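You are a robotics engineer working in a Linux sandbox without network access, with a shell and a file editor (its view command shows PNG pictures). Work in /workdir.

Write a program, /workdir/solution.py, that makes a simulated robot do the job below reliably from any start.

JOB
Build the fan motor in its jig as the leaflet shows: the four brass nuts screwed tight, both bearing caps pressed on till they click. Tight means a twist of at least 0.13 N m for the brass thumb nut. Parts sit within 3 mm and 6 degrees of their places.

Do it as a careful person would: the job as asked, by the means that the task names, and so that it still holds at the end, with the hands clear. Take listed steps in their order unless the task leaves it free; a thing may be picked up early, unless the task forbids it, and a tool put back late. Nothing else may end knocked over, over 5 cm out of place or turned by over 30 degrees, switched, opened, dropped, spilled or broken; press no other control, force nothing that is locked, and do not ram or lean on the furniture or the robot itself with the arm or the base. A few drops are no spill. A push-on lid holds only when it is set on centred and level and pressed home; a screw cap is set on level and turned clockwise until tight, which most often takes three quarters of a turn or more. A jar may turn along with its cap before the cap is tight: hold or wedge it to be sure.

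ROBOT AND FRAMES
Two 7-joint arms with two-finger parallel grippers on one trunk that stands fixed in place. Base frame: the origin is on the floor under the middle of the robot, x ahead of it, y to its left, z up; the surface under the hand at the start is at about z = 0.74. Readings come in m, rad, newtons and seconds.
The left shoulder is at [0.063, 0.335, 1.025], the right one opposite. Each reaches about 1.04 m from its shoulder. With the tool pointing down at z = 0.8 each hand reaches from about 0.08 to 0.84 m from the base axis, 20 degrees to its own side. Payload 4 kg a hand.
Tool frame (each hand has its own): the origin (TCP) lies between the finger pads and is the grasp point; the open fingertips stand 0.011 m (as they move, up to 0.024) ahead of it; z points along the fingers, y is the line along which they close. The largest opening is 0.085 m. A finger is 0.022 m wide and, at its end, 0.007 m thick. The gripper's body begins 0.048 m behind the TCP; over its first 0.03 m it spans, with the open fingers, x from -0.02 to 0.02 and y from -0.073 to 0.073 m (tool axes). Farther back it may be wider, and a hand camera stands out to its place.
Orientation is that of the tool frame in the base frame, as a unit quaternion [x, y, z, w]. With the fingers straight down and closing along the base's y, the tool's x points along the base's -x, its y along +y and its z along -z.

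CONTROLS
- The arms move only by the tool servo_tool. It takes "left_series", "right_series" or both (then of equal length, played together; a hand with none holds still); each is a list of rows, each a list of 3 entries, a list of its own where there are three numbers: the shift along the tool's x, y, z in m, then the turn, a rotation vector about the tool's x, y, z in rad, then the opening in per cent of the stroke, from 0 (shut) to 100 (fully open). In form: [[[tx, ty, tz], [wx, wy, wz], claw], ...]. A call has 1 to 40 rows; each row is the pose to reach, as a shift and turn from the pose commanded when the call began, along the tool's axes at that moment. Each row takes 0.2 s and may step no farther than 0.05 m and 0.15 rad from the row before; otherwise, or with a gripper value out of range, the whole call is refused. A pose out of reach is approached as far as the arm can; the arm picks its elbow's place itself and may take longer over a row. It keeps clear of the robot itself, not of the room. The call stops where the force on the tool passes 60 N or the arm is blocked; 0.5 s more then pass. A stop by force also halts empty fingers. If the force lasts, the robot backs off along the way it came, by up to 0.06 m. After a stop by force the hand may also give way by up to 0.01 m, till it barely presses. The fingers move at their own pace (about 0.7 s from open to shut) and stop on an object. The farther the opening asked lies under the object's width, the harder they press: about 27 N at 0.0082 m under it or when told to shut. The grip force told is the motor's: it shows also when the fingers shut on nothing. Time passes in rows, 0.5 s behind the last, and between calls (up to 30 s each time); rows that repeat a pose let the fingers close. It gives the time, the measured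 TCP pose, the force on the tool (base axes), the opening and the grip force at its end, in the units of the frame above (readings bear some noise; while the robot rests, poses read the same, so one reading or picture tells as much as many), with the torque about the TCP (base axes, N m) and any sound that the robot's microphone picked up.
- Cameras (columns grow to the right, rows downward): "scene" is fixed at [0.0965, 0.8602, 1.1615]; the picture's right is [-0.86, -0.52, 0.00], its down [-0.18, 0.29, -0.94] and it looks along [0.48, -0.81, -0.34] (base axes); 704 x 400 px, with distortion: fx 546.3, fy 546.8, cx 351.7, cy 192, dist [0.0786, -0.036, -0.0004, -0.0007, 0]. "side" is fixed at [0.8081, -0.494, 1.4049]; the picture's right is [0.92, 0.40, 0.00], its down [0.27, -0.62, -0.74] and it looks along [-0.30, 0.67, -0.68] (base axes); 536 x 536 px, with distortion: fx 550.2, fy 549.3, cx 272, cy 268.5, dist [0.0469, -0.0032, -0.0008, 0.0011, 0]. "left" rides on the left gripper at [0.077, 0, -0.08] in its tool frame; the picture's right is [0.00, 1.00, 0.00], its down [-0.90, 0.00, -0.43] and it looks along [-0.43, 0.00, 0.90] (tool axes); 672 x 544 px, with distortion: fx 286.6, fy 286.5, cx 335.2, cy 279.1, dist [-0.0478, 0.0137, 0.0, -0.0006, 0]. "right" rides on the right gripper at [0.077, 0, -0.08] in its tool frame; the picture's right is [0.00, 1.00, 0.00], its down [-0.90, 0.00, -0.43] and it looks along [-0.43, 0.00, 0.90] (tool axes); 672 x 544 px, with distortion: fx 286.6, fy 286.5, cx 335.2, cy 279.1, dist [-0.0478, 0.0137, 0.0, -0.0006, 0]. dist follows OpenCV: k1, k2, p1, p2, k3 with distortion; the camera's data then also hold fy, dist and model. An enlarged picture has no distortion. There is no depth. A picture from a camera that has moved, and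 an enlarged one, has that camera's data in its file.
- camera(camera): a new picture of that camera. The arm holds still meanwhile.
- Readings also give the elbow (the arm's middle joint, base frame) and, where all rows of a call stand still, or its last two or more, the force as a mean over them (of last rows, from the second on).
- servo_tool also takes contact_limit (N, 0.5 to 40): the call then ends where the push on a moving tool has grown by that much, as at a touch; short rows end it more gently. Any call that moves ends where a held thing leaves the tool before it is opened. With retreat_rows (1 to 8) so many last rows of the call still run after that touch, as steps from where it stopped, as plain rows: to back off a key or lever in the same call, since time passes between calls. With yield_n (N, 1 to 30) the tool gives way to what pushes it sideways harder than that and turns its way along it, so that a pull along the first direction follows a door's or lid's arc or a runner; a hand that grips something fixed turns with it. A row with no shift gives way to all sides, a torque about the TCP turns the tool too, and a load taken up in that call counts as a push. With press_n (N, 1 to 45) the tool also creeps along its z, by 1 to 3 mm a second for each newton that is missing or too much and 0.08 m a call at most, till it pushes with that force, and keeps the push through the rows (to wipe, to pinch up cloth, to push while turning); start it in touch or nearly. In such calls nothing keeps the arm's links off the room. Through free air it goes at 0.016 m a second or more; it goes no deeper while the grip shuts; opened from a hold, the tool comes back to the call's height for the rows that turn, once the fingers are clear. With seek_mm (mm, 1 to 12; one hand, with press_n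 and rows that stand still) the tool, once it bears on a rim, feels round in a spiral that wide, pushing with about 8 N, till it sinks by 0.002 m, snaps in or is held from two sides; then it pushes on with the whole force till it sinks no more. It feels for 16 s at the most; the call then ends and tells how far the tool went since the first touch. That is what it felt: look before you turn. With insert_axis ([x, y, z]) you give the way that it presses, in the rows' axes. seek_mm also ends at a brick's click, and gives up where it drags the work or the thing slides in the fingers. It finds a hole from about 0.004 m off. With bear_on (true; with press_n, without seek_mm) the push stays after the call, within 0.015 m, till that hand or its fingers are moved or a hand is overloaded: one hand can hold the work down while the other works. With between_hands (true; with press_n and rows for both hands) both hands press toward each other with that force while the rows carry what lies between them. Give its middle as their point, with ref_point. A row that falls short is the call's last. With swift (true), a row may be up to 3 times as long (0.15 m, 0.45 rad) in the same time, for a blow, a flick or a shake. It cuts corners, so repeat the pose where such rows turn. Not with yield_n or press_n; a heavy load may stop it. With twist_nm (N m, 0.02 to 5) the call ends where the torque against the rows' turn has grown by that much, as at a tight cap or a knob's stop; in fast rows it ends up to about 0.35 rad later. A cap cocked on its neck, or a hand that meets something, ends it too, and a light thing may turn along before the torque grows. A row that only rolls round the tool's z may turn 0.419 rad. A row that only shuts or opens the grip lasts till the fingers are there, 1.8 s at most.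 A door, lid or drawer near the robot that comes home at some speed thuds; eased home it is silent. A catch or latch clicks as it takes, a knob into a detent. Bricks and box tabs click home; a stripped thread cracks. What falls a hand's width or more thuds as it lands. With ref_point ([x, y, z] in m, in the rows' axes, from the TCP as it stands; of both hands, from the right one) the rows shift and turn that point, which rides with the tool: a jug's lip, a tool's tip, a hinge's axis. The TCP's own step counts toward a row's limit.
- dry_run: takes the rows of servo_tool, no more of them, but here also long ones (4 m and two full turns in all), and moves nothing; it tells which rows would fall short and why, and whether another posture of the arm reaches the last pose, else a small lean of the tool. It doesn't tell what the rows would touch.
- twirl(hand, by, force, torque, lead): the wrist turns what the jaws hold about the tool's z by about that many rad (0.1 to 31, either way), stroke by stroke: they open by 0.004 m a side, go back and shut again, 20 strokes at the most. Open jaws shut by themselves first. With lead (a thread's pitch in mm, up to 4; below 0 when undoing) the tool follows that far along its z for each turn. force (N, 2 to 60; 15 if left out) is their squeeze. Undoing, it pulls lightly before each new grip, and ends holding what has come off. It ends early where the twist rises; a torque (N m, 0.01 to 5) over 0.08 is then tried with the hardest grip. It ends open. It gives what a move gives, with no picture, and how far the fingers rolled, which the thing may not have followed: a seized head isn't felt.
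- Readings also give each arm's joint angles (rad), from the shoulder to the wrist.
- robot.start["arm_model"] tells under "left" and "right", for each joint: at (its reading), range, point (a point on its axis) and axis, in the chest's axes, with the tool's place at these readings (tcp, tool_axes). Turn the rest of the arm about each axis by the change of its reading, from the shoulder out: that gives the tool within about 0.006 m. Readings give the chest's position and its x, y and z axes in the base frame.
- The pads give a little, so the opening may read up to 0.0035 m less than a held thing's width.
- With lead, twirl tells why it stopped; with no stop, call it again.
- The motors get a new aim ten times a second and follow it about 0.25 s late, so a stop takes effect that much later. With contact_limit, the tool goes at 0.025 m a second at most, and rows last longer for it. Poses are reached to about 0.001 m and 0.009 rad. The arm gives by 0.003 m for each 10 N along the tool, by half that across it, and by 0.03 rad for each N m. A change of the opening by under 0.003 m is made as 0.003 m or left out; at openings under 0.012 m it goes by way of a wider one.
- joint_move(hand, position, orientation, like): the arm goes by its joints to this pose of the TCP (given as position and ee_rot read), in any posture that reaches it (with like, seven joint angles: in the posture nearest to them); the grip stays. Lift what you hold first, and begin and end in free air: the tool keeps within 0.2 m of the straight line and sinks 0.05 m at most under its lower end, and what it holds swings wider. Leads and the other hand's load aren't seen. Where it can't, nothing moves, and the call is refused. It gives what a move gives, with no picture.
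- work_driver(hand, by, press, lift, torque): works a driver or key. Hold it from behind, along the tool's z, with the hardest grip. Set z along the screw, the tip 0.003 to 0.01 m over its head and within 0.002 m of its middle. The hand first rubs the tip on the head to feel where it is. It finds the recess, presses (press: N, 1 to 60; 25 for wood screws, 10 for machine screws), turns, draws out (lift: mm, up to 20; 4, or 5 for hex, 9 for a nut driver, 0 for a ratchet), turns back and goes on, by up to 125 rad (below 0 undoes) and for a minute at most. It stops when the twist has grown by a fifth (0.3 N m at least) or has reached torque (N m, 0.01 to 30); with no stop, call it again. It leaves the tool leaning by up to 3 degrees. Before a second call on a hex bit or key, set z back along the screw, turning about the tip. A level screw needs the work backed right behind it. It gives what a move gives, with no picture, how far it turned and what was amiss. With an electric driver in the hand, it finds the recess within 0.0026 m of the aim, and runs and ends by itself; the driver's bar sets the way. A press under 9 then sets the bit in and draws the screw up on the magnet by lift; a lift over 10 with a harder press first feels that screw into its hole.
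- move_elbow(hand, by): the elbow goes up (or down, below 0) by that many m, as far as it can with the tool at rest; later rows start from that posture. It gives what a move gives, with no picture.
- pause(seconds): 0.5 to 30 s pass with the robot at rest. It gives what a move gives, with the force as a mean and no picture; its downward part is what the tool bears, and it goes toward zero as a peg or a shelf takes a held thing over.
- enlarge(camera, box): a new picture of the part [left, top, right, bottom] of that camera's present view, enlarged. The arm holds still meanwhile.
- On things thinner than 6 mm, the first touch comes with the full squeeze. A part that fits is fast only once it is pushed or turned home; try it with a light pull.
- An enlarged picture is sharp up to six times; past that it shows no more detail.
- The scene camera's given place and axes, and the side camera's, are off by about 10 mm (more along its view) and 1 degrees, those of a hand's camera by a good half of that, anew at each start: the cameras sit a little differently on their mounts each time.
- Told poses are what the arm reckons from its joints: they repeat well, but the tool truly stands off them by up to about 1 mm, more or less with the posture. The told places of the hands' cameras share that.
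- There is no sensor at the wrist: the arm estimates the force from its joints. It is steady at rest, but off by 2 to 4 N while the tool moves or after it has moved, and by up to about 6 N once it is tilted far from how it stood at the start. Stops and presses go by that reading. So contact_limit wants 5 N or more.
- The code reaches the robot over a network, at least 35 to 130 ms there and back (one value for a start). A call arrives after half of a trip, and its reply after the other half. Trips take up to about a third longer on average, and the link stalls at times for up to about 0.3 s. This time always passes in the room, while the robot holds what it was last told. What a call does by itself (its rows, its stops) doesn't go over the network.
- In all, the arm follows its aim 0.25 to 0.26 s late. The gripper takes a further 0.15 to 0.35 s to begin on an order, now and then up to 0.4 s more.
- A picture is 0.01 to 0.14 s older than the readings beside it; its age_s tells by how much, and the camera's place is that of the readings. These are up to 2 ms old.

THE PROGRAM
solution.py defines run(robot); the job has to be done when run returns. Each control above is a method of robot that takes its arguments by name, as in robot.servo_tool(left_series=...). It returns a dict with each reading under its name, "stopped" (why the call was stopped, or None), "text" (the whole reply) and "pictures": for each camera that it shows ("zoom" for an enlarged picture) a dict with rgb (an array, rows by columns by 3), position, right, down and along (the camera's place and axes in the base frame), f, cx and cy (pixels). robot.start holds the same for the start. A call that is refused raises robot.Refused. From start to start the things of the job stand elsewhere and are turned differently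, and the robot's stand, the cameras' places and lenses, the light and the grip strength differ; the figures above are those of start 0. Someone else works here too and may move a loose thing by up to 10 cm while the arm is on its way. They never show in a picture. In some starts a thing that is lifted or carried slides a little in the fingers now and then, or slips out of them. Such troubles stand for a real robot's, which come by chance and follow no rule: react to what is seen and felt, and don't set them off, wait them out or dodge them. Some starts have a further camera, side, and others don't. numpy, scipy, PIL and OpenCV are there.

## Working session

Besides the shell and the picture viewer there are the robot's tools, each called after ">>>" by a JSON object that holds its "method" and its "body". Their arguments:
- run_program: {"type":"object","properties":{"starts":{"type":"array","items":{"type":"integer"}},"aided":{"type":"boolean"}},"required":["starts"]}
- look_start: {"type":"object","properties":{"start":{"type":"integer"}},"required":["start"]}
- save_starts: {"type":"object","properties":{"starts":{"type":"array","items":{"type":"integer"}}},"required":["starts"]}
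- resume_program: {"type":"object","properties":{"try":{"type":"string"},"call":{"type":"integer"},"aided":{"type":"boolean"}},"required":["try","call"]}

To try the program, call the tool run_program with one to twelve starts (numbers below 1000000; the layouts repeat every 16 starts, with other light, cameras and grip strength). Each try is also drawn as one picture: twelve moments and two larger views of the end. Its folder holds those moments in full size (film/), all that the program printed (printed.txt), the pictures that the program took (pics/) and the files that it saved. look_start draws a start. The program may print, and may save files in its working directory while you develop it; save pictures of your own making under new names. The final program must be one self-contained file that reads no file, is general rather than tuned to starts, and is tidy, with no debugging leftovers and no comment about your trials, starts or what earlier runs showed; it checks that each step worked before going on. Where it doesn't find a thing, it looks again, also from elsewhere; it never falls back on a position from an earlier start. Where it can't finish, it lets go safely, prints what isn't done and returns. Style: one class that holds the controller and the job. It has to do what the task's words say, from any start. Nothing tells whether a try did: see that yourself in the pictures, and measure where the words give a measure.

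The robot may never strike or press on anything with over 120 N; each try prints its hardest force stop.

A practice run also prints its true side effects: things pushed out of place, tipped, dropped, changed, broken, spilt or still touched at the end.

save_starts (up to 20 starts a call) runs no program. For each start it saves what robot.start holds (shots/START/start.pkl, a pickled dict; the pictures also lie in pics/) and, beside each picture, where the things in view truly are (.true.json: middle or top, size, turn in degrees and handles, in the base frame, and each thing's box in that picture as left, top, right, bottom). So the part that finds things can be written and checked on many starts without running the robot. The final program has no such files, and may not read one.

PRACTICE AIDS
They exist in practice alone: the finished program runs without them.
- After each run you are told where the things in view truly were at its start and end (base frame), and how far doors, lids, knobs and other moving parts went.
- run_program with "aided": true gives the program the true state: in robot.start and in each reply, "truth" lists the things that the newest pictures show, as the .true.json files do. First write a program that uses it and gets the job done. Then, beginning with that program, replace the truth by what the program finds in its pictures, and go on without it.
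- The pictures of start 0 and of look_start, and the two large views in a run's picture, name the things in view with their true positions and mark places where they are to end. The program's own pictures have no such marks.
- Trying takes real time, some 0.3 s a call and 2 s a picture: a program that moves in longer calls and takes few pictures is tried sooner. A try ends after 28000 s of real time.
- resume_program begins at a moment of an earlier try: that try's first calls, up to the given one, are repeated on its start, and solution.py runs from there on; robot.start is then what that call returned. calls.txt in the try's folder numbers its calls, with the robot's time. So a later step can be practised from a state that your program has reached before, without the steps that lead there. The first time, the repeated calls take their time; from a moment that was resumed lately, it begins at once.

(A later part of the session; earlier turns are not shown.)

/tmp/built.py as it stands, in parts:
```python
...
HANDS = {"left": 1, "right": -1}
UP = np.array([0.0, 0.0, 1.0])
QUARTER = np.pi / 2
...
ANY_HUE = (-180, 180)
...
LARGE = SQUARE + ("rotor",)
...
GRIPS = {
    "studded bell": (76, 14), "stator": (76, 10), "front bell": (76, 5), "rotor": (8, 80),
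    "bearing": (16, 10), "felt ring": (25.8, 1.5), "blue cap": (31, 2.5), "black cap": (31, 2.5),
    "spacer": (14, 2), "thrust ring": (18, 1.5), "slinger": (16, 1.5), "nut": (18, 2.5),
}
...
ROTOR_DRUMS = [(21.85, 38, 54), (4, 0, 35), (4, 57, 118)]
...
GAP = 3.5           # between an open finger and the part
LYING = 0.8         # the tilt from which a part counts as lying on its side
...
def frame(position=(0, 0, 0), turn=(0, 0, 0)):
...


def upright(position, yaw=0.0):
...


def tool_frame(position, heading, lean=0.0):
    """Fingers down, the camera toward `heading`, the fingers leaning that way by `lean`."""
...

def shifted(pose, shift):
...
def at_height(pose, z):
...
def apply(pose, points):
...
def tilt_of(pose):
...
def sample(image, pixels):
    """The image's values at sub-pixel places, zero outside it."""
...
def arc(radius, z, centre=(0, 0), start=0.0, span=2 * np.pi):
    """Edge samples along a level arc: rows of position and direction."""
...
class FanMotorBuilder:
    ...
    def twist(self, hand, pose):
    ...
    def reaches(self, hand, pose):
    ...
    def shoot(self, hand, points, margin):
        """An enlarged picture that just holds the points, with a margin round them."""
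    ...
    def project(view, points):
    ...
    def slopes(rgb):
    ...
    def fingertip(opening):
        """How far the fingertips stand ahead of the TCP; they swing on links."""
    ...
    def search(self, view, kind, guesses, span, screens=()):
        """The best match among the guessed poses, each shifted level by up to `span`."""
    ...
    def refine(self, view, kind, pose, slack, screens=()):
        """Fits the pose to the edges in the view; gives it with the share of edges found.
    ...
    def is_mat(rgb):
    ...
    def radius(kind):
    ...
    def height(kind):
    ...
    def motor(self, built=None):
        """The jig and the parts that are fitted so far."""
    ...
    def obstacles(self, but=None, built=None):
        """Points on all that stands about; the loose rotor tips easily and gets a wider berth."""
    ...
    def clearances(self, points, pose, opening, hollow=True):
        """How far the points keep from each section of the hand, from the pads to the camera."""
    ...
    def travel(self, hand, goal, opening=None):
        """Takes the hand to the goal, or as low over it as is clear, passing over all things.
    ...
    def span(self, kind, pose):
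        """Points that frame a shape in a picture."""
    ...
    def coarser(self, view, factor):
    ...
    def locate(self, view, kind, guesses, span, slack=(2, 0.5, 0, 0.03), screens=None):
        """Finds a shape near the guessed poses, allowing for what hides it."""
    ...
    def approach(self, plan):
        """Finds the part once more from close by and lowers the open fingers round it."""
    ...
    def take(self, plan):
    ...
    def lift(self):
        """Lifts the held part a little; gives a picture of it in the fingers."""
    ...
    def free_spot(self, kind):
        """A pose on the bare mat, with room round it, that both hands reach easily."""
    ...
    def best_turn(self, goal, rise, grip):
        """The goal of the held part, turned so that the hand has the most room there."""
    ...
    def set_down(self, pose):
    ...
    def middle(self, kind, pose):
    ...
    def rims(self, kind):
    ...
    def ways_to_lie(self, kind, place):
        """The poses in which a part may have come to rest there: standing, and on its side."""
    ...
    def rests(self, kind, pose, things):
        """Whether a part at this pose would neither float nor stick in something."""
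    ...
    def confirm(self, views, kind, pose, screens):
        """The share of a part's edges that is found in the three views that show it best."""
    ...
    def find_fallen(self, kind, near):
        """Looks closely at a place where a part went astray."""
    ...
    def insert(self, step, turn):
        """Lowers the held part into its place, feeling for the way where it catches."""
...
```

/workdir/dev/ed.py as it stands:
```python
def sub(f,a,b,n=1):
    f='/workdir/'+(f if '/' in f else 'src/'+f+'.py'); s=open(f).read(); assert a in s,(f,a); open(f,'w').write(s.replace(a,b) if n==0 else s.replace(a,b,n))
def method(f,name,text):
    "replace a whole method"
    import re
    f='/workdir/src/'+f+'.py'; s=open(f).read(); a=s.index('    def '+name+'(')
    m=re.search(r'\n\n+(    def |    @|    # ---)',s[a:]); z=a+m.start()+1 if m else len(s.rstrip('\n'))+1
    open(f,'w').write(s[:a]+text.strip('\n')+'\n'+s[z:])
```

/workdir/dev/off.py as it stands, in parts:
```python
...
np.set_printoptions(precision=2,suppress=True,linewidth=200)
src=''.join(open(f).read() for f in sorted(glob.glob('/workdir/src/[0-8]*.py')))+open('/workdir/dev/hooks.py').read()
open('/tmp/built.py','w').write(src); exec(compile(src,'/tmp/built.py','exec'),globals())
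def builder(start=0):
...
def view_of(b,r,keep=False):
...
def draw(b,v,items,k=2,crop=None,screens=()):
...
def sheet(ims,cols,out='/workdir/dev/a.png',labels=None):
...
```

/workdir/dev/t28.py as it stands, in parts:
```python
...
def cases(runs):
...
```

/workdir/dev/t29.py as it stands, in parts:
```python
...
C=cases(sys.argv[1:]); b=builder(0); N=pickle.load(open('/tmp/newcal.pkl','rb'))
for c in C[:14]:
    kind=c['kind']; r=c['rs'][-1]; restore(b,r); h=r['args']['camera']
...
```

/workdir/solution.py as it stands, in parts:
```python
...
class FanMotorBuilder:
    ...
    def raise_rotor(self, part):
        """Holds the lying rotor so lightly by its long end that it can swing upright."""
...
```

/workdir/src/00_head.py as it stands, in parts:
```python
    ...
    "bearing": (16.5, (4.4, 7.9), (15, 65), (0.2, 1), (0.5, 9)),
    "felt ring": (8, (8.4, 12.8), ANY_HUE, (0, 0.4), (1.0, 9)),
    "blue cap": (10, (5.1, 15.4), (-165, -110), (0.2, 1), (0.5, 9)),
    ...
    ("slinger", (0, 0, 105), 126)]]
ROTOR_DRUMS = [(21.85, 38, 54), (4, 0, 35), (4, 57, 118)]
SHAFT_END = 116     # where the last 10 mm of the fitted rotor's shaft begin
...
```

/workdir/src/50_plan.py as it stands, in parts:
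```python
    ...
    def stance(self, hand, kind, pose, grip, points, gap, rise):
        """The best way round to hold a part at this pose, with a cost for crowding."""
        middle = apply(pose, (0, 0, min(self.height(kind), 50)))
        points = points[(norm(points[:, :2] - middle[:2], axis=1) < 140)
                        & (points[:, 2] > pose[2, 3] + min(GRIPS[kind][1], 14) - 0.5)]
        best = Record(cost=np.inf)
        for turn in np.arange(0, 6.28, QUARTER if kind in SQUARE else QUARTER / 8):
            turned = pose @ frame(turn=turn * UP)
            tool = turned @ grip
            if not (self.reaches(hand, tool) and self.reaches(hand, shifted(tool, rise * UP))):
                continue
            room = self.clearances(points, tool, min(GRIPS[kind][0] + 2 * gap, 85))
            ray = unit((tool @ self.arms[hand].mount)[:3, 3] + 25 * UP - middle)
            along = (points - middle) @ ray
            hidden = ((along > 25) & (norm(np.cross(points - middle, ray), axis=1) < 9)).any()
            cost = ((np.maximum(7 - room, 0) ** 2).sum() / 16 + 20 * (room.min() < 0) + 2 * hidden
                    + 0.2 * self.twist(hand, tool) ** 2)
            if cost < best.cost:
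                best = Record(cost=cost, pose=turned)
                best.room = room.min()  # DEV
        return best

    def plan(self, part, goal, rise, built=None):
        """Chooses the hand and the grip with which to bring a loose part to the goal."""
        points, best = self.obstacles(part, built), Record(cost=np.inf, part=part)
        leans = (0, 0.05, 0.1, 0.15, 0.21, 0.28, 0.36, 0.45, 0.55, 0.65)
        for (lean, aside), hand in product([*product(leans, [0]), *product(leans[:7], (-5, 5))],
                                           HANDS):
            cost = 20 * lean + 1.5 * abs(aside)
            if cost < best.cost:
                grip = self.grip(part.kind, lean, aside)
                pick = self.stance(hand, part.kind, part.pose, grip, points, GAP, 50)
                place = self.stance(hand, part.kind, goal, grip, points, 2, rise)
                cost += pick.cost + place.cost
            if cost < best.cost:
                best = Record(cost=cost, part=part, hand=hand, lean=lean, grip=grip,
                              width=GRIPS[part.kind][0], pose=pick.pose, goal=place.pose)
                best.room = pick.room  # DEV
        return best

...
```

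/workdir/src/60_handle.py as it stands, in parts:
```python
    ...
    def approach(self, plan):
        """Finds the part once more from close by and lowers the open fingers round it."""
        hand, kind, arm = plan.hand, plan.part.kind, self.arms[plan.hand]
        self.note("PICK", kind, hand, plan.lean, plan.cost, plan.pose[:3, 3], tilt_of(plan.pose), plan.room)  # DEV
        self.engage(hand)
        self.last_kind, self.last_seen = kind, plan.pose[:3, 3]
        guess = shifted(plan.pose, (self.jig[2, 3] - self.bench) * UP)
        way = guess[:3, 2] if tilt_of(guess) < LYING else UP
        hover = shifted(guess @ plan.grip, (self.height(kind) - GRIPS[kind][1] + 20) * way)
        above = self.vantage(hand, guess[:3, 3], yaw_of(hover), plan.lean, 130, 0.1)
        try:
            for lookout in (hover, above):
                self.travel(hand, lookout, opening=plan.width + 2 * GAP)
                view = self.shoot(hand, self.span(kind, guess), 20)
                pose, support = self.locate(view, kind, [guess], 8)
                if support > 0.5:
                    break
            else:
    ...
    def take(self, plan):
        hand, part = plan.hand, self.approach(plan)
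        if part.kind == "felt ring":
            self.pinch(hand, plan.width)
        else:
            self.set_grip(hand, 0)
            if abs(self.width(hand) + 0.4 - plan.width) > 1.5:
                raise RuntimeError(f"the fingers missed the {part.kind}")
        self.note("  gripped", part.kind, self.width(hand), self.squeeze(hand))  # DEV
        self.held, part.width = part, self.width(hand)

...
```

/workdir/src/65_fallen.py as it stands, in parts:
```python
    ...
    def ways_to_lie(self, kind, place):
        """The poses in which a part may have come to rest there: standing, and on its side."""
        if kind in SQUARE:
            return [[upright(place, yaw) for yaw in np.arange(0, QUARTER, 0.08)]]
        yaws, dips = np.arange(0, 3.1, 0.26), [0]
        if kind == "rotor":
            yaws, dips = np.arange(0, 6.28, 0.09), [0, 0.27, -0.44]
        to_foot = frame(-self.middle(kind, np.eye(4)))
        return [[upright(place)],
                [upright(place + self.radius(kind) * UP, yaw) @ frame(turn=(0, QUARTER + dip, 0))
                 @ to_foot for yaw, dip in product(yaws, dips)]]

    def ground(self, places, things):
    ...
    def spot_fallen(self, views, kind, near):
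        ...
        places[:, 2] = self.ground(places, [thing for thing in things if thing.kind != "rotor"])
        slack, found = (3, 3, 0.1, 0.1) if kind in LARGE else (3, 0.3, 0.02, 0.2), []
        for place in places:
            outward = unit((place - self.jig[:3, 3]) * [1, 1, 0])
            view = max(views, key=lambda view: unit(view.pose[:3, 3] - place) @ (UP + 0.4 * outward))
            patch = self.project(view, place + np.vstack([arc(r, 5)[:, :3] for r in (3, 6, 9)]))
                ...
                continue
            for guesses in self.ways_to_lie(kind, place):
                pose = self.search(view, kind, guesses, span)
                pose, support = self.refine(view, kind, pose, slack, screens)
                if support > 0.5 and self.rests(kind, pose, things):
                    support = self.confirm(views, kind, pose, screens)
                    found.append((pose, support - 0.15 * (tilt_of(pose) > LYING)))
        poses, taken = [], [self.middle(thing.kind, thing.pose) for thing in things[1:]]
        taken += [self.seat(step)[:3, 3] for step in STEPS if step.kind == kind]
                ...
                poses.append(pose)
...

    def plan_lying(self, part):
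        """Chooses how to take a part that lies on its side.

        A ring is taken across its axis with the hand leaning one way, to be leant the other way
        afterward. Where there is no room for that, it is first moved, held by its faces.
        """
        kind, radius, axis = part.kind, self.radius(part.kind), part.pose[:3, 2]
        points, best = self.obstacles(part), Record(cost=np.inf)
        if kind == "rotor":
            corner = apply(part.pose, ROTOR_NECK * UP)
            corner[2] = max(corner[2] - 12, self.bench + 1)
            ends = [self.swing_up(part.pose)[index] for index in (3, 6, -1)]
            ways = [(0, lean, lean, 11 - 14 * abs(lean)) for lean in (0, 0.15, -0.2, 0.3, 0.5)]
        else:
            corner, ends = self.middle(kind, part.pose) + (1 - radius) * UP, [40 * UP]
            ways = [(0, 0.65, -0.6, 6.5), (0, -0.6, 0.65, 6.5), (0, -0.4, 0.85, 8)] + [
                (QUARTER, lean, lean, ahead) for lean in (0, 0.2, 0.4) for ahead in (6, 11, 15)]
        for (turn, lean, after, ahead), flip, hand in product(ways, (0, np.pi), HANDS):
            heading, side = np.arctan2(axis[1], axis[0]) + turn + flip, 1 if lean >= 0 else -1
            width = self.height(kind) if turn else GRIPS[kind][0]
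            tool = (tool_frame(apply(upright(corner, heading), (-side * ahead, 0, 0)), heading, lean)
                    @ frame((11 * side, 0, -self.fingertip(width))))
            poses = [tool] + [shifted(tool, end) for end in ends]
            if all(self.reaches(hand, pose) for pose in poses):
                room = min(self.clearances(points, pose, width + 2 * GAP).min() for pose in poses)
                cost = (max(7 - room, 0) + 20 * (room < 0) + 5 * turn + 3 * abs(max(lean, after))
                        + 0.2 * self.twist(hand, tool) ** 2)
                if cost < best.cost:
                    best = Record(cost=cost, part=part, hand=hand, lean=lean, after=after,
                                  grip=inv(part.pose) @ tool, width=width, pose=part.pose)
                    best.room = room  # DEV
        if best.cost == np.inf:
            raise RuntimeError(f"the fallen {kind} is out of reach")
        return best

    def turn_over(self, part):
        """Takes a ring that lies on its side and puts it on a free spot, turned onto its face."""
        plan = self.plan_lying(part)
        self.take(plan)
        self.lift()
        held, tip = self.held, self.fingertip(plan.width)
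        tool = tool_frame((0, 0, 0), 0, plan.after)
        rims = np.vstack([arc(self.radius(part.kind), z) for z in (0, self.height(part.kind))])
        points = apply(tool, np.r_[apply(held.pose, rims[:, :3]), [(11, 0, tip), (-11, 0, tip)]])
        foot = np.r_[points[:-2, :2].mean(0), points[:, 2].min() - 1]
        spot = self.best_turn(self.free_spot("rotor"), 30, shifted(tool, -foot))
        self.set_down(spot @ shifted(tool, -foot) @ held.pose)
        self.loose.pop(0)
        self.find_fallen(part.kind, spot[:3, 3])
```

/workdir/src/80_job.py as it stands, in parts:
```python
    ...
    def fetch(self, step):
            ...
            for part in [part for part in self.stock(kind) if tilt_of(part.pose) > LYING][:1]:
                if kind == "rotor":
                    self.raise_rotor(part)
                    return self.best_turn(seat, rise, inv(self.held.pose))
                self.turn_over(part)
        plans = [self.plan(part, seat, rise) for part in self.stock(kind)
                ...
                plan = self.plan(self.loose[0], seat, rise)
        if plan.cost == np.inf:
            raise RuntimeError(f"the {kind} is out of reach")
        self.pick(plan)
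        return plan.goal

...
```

```bash
cd /workdir; cat > /tmp/e.py <<'E'
import sys; sys.path.insert(0,'/workdir/dev')
from ed import *
sub('00_head','(4, 0, 35), (4, 57, 118)]','(4, 0.5, 29), (4, 64, 117.5)]    # radius, foot and top')
sub('00_head','"felt ring": (8, (8.4, 12.8), ANY_HUE,','"felt ring": (8, (8.4, 12.8), (30, 130),')
sub('65_fallen','''            for guesses in self.ways_to_lie(kind, place):
                pose = self.search(view, kind, guesses, span)
                pose, support = self.refine(view, kind, pose, slack, screens)
                if support > 0.5 and self.rests(kind, pose, things):
                    support = self.confirm(views, kind, pose, screens)
                    found.append((pose, support - 0.15 * (tilt_of(pose) > LYING)))
''','''            coarse = self.coarser(view, 0.3 if kind in LARGE else 1)
            for guesses in self.ways_to_lie(kind, place):
                pose = self.search(coarse, kind, guesses, span)
                for picture in (coarse, view):
                    pose, support = self.refine(picture, kind, pose, slack, screens)
                if support > 0.5 and self.rests(kind, pose, things):
                    plain = kind not in LARGE and tilt_of(pose) > LYING     # easily mistaken
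                    found.append((pose, self.confirm(views, kind, pose, screens) - 0.18 * plain))
''')
sub('65_fallen','''        return [[upright(place)],
                [upright(place + self.radius(kind) * UP, yaw) @ frame(turn=(0, QUARTER + dip, 0))
                 @ to_foot for yaw, dip in product(yaws, dips)]]
''','''        return [[upright(place)]] + [
            [upright(place + self.radius(kind) * UP, yaw) @ frame(turn=(0, QUARTER + dip, 0))
             @ to_foot for yaw in yaws] for dip in dips]
''')
method('65_fallen','plan_lying','''
    def plan_lying(self, part):
        """Chooses how to take a part that lies on its side.

        It is taken across its axis with the hand leaning one way, to be leant the other way
        afterward. Where there is no room or reach for that, it is first moved as it lies.
        """
        kind, axis = part.kind, part.pose[:3, 2]
        points, best = self.obstacles(part), Record(cost=np.inf)
        corner = self.middle(kind, part.pose) + (1 - self.radius(kind)) * UP
        ways = [(turn, *way) for turn in (0, np.pi)
                for way in ((0.65, -0.6, 6.5), (-0.6, 0.65, 6.5), (-0.4, 0.85, 8))]
        ways += [(turn, lean, lean, ahead) for turn in (-QUARTER, QUARTER)
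                 for lean in (0, 0.2, 0.4) for ahead in (6, 11, 15)]
        if kind == "rotor":
            corner = apply(part.pose, 84 * UP)
            corner[2] = max(corner[2] - 15, self.bench + 1)
            ways = [(np.pi, lean, lean - tilt_of(part.pose), 5)
                    for lean in tilt_of(part.pose) - np.array([0.8, 0.95, 1.1])]
            ways += [(turn, lean, lean, 9) for turn in (0, np.pi) for lean in (0, 0.2, 0.4)]
        for (turn, lean, after, ahead), hand in product(ways, HANDS):
            heading, side = np.arctan2(axis[1], axis[0]) + turn, 1 if lean >= 0 else -1
            width = self.height(kind) if abs(turn) == QUARTER else GRIPS[kind][0]
            tool = (upright(corner, heading) @ tool_frame((-side * ahead, 0, 0), 0, lean)
                    @ frame((11 * side, 0, -self.fingertip(width))))
            if self.reaches(hand, tool) and self.reaches(hand, shifted(tool, 50 * UP)):
                room = self.clearances(points, tool, width + 2 * GAP).min()
                cost = (max(7 - room, 0) + 20 * (room < 0) + 8 * (lean == after)
                        + 3 * max(abs(lean), abs(after)) + 0.2 * self.twist(hand, tool) ** 2)
                if cost < best.cost:
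                    best = Record(cost=cost, part=part, hand=hand, lean=lean, after=after,
                                  grip=inv(part.pose) @ tool, width=width, pose=part.pose)
                    best.room = room  # DEV
        return best
''')
method('65_fallen','turn_over','''
    def turn_over(self, part):
        """Brings a lying part to a free spot: upright, or else so that it can be turned next."""
        kind, plan = part.kind, self.plan_lying(part)
        self.take(plan)
        self.lift()
        hand, held, tip = self.hand, self.held, self.fingertip(plan.width)
        tool, spot = tool_frame((0, 0, 0), 0, plan.after), self.free_spot("stator")
        points = apply(tool, np.r_[apply(held.pose, self.rims(kind)), [(11, 0, tip), (-11, 0, tip)]])
        tool = shifted(tool, -np.r_[self.middle(kind, tool @ held.pose)[:2], points[:, 2].min() - 1])
        if plan.after == plan.lean:
            tools = [spot @ frame(turn=a * UP) @ tool for a in np.arange(0, 6.28, 0.5)]
            pose = min((tool @ held.pose for tool in tools if self.reaches(hand, tool)),
                       key=lambda pose: self.plan_lying(Record(kind=kind, pose=pose)).cost,
                       default=held.origin)
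        else:
            pose = self.best_turn(spot, 30, tool) @ tool @ held.pose
            if kind == "rotor":     # it stands only if it is set down quite upright
                self.travel(hand, shifted(pose, 20 * UP) @ inv(held.pose))
                view = self.shoot(hand, self.span(kind, self.tool(hand) @ held.pose), 20)
                seen, _ = self.locate(view, kind, [view.tool @ held.pose], 6, (2, 2, 0.04, 0), ())
                held.pose, pose = inv(view.tool) @ seen, at_height(pose, self.bench - 1)
        self.set_down(pose)
        self.loose.pop(0)
        self.find_fallen(kind, spot[:3, 3])
''')
sub('60_handle','''        hand, kind, arm = plan.hand, plan.part.kind, self.arms[plan.hand]
''','''        if plan.cost == np.inf:
            raise RuntimeError(f"the {plan.part.kind} is out of reach")
        hand, kind, arm = plan.hand, plan.part.kind, self.arms[plan.hand]
''')
sub('60_handle','''        hand, part = plan.hand, self.approach(plan)
''','''        part, hand = self.approach(plan), plan.hand
''')
sub('60_handle','''        way = guess[:3, 2] if tilt_of(guess) < LYING else UP
        hover = shifted(guess @ plan.grip, (self.height(kind) - GRIPS[kind][1] + 20) * way)
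''','''        way, rise = guess[:3, 2], self.height(kind) - GRIPS[kind][1] + 20
        if tilt_of(guess) > LYING:
            way, rise = UP, 2 * self.radius(kind) + 12
        hover = shifted(guess @ plan.grip, rise * way)
''')
sub('80_job','''        if plan.cost == np.inf:
            raise RuntimeError(f"the {kind} is out of reach")
''','')
sub('65_fallen','Record(cost=np.inf)','Record(cost=np.inf, part=part)')
sub('80_job','''                if kind == "rotor":
                    self.raise_rotor(part)
                    return self.best_turn(seat, rise, inv(self.held.pose))
''','')
E
python3 /tmp/e.py; sed -i 's/for c in C\[:14\]:/for c in [c for c in C[:14] if c["kind"] in __import__("os").environ.get("K",c["kind"])]:/' dev/t29.py; K=rotor python3 dev/t29.py runs/026_* & python3 dev/t29.py runs/022_start{22,27,30} > /tmp/o2; wait; cut -c1-200 /tmp/o2
```

```text
== runs/026_start26 263 rotor [([25.0, 297.0, 21.0], 90)]
    {(-124, 436, 20, 1.1): 0.78, (-145, 242, 56, 1.9): 0.65, (-145, 242, 56, 1.1): 0.61, (-125, 435, 21, 1.9): 0.59, (-145, 239, 48, 1.9): 0.59, (91, 285, 22, 1.6): 0.57, (-145, 238, 48, 1.6): 0.57, (-60, 430, 21, 1.8): 0.49, (50, 431, 22, 1.6): 0.45} 2 51
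== runs/026_start39 204 rotor [([-30.0, 326.0, 20.0], 106)]
    {(42, 206, 52, 1.9): 0.53, (42, 207, 51, 1.1): 0.47} 0 27
== runs/022_start22 118 felt ring [([-143.0, 20.0, 4.0], 0)]
    {(-144, 20, 4, 0.0): 0.96, (-243, 90, 13, 1.6): 0.45} 1 23
== runs/022_start22 152 felt ring [([27.0, 91.0, 4.0], 0), ([-143.0, 20.0, 4.0], 0)]
    {(-144, 20, 4, 0.0): 0.96, (26, 91, 4, 0.0): 0.93} 2 32
== runs/022_start22 296 front bell [([95.0, -82.0, 15.0], 0)]
    {(96, -84, 17, 0.0): 0.96} 1 7
== runs/022_start27 140 stator [([96.0, 221.0, 19.0], 0)]
    {(96, 220, 18, 0.0): 0.94} 1 4
== runs/022_start30 139 felt ring [([1.0, 1.0, 36.0], 17)]
    {(1, 0, 33, 0.0): 0.86} 0 33
== runs/022_start30 182 felt ring [([0.0, 1.0, 32.0], 0)]
    {(0, 1, 33, 0.0): 0.91, (-1, 2, 41, 0.0): 0.83, (59, 7, 29, 1.6): 0.46, (-44, -6, 40, 1.5): 0.45} 0 34
== runs/022_start30 214 felt ring [([0.0, 1.0, 32.0], 0)]
    {(58, -1, 29, 1.6): 0.47} 0 41
== runs/022_start30 247 felt ring [([0.0, 1.0, 32.0], 0)]
    {(0, 1, 33, 0.0): 0.92, (0, 1, 41, 0.0): 0.79, (6, -47, 40, 1.6): 0.55} 0 38
== runs/022_start30 281 felt ring [([0.0, 1.0, 32.0], 0)]
    {(0, 1, 33, 0.0): 0.93, (3, -47, 40, 1.5): 0.55, (-46, -5, 40, 1.6): 0.54, (-34, 1, 40, 1.6): 0.51, (59, 2, 29, 1.6): 0.46, (59, -6, 29, 1.6): 0.46} 0 31
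== runs/022_start30 318 felt ring [([0.0, 1.0, 33.0], 0)]
    {(0, 1, 33, 0.0): 0.92, (2, 2, 41, 0.0): 0.78} 0 25
```

```bash
cd /workdir; cat > dev/t30.py <<'E'
import sys,time; sys.path.insert(0,'dev')
from t28 import *
C=[c for c in cases(sorted(glob.glob('runs/026*'))) if c['kind']=='rotor']; b=builder(0); ims=[]
for c in C:
    views=[view_of(b,x) for x in c['rs']]; t=[t for t in c['truth'] if 'rotor' in t['name']][0]
    p=1e3*np.array(t['centre']); p[2]=b.bench
    for v in views[1:4]:
        co=b.coarser(v,.3); pose=b.search(co,'rotor',b.ways_to_lie('rotor',p)[1+(t['tilt']>95)],17.5)
        for w in (co,v): pose,s=b.refine(w,'rotor',pose,(3,3,.1,.1))
        patch=b.project(v,b.middle('rotor',pose)*[1,1,0]+b.bench*UP+np.vstack([arc(r,5)[:,:3] for r in (3,6,9)]))
        print(pose[:3,3],tilt_of(pose).round(2),s.round(2),b.rests('rotor',pose,b.motor()+b.loose),b.confirm(views,'rotor',pose,[]).round(2),b.is_mat(sample(v.rgb,patch)).mean(),sample(v.rgb,patch).mean(0),b.arms[v.hand].mat); ims.append(draw(b,v,[('rotor',pose)],crop=500))
sheet(ims,3)
E
python3 dev/t30.py
```

```text
[498.41 285.63 762.49] 1.61 0.57 True 0.6 0.0 [105.17 103.94 106.34] [ 95. 114. 102.]
[498.86 285.36 763.14] 1.6 0.52 True 0.61 0.0 [94.87 93.28 93.74] [ 95. 114. 102.]
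[495.41 285.64 763.73] 1.6 0.55 True 0.58 0.0 [106.41 105.27 106.85] [ 95. 114. 102.]
[605.25 173.75 776.2 ] 1.91 0.62 True 0.68 0.1111111111111111 [111.71 122.93 130.15] [114. 155. 149.]
[605.39 174.34 775.21] 1.91 0.64 True 0.67 0.24786324786324787 [109.94 122.8  127.62] [114. 155. 149.]
[607.4  168.22 778.76] 1.9 0.51 True 0.69 0.1452991452991453 [ 85.82  97.36 103.8 ] [114. 155. 149.]
```

View /workdir/dev/a.png

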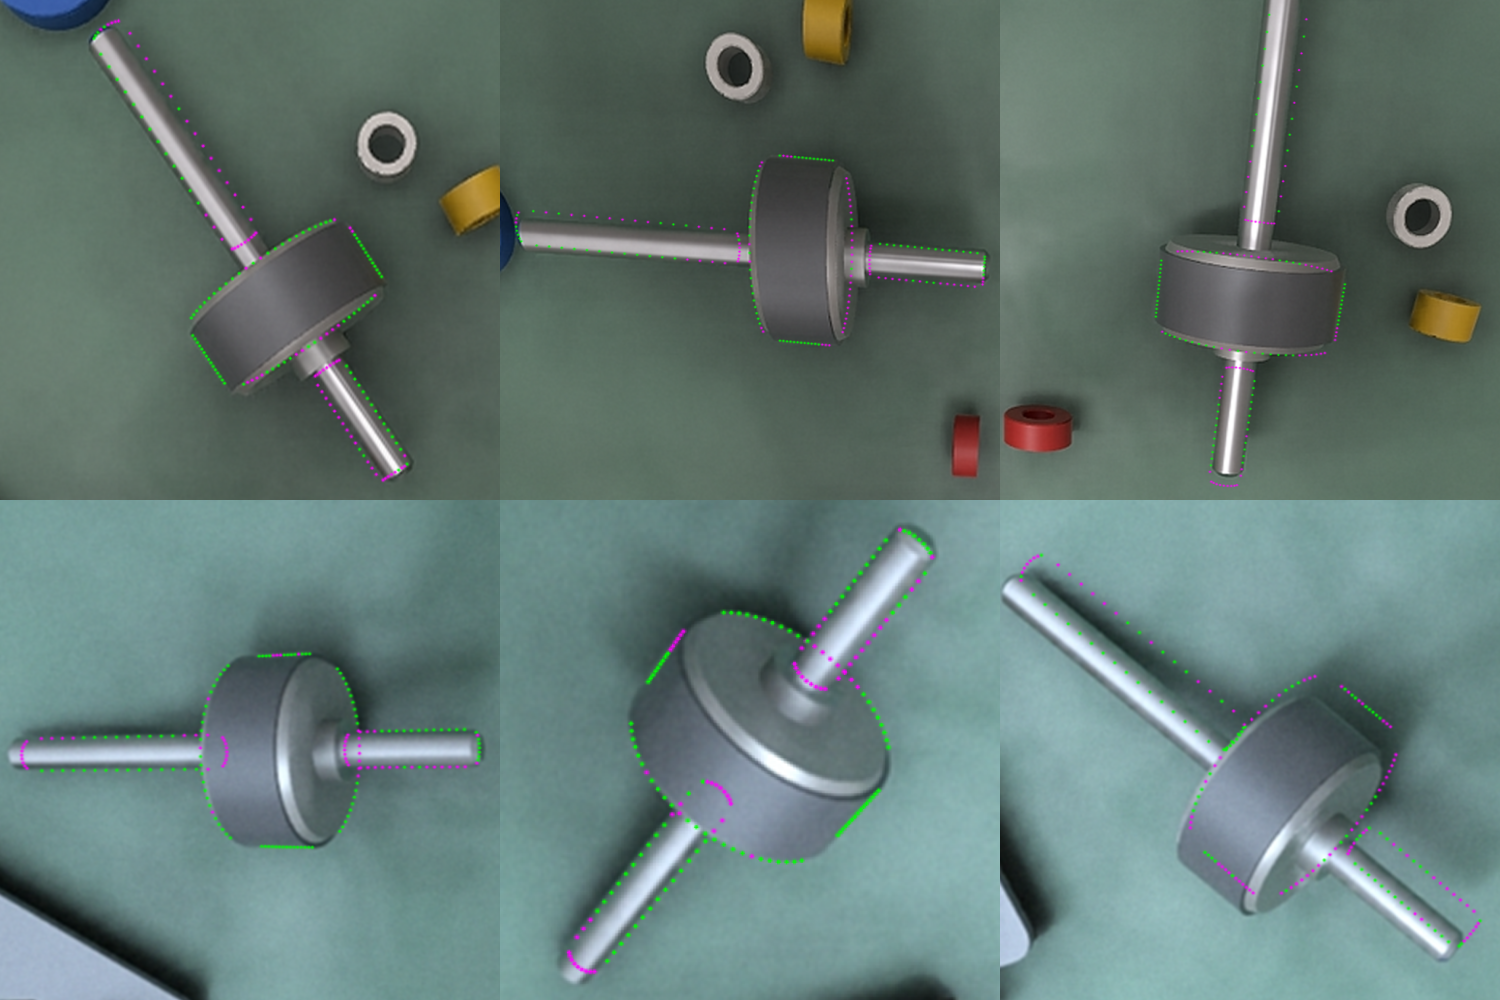

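```bash
cd /workdir; cat > dev/t31.py <<'E'
import sys,time; sys.path.insert(0,'dev')
from t28 import *
import off
off.ROTOR_DRUMS[:]=[(21.85,37,55),(3.3,.5,29),(3.3,64,117.5)]
C=[c for c in cases(sorted(glob.glob('runs/026*'))) if c['kind']=='rotor']; b=builder(0); ims=[]
def flat(v):
    rgb=cv2.GaussianBlur(v.rgb,(0,0),.7)+5; rgb=600*rgb/rgb.mean(2,keepdims=True)-470
    return Record(**{**vars(v),'rgb':rgb,'slopes':b.slopes(rgb)})
for c in C:
    views=[flat(view_of(b,x)) for x in c['rs']]; t=[t for t in c['truth'] if 'rotor' in t['name']][0]
    p=1e3*np.array(t['centre']); p[2]=b.bench
    for v in views:
        co=b.coarser(v,.4); pose=b.search(co,'rotor',b.ways_to_lie('rotor',p)[1+(t['tilt']>95)],17.5)
        for w in (co,v): pose,s=b.refine(w,'rotor',pose,(3,.5,.01,.1))
        print(pose[:3,3],tilt_of(pose).round(2),s.round(2)); ims.append(draw(b,v,[('rotor',pose)],crop=300))
sheet(ims,6)
E
python3 dev/t31.py
```

```text
[497.2  284.71 762.29] 1.57 0.73
[497.71 284.7  762.24] 1.57 0.71
[497.76 284.63 762.73] 1.58 0.71
[498.16 284.62 762.54] 1.58 0.76
[497.25 285.22 762.91] 1.58 0.77
[497.54 284.79 761.98] 1.57 0.73
[604.39 172.89 773.4 ] 1.83 0.63
[603.9  173.86 773.8 ] 1.84 0.58
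[603.57 173.71 773.61] 1.84 0.66
[602.42 173.49 773.72] 1.84 0.64
[604.03 173.08 774.29] 1.85 0.61
[604.39 173.62 773.47] 1.84 0.59
```

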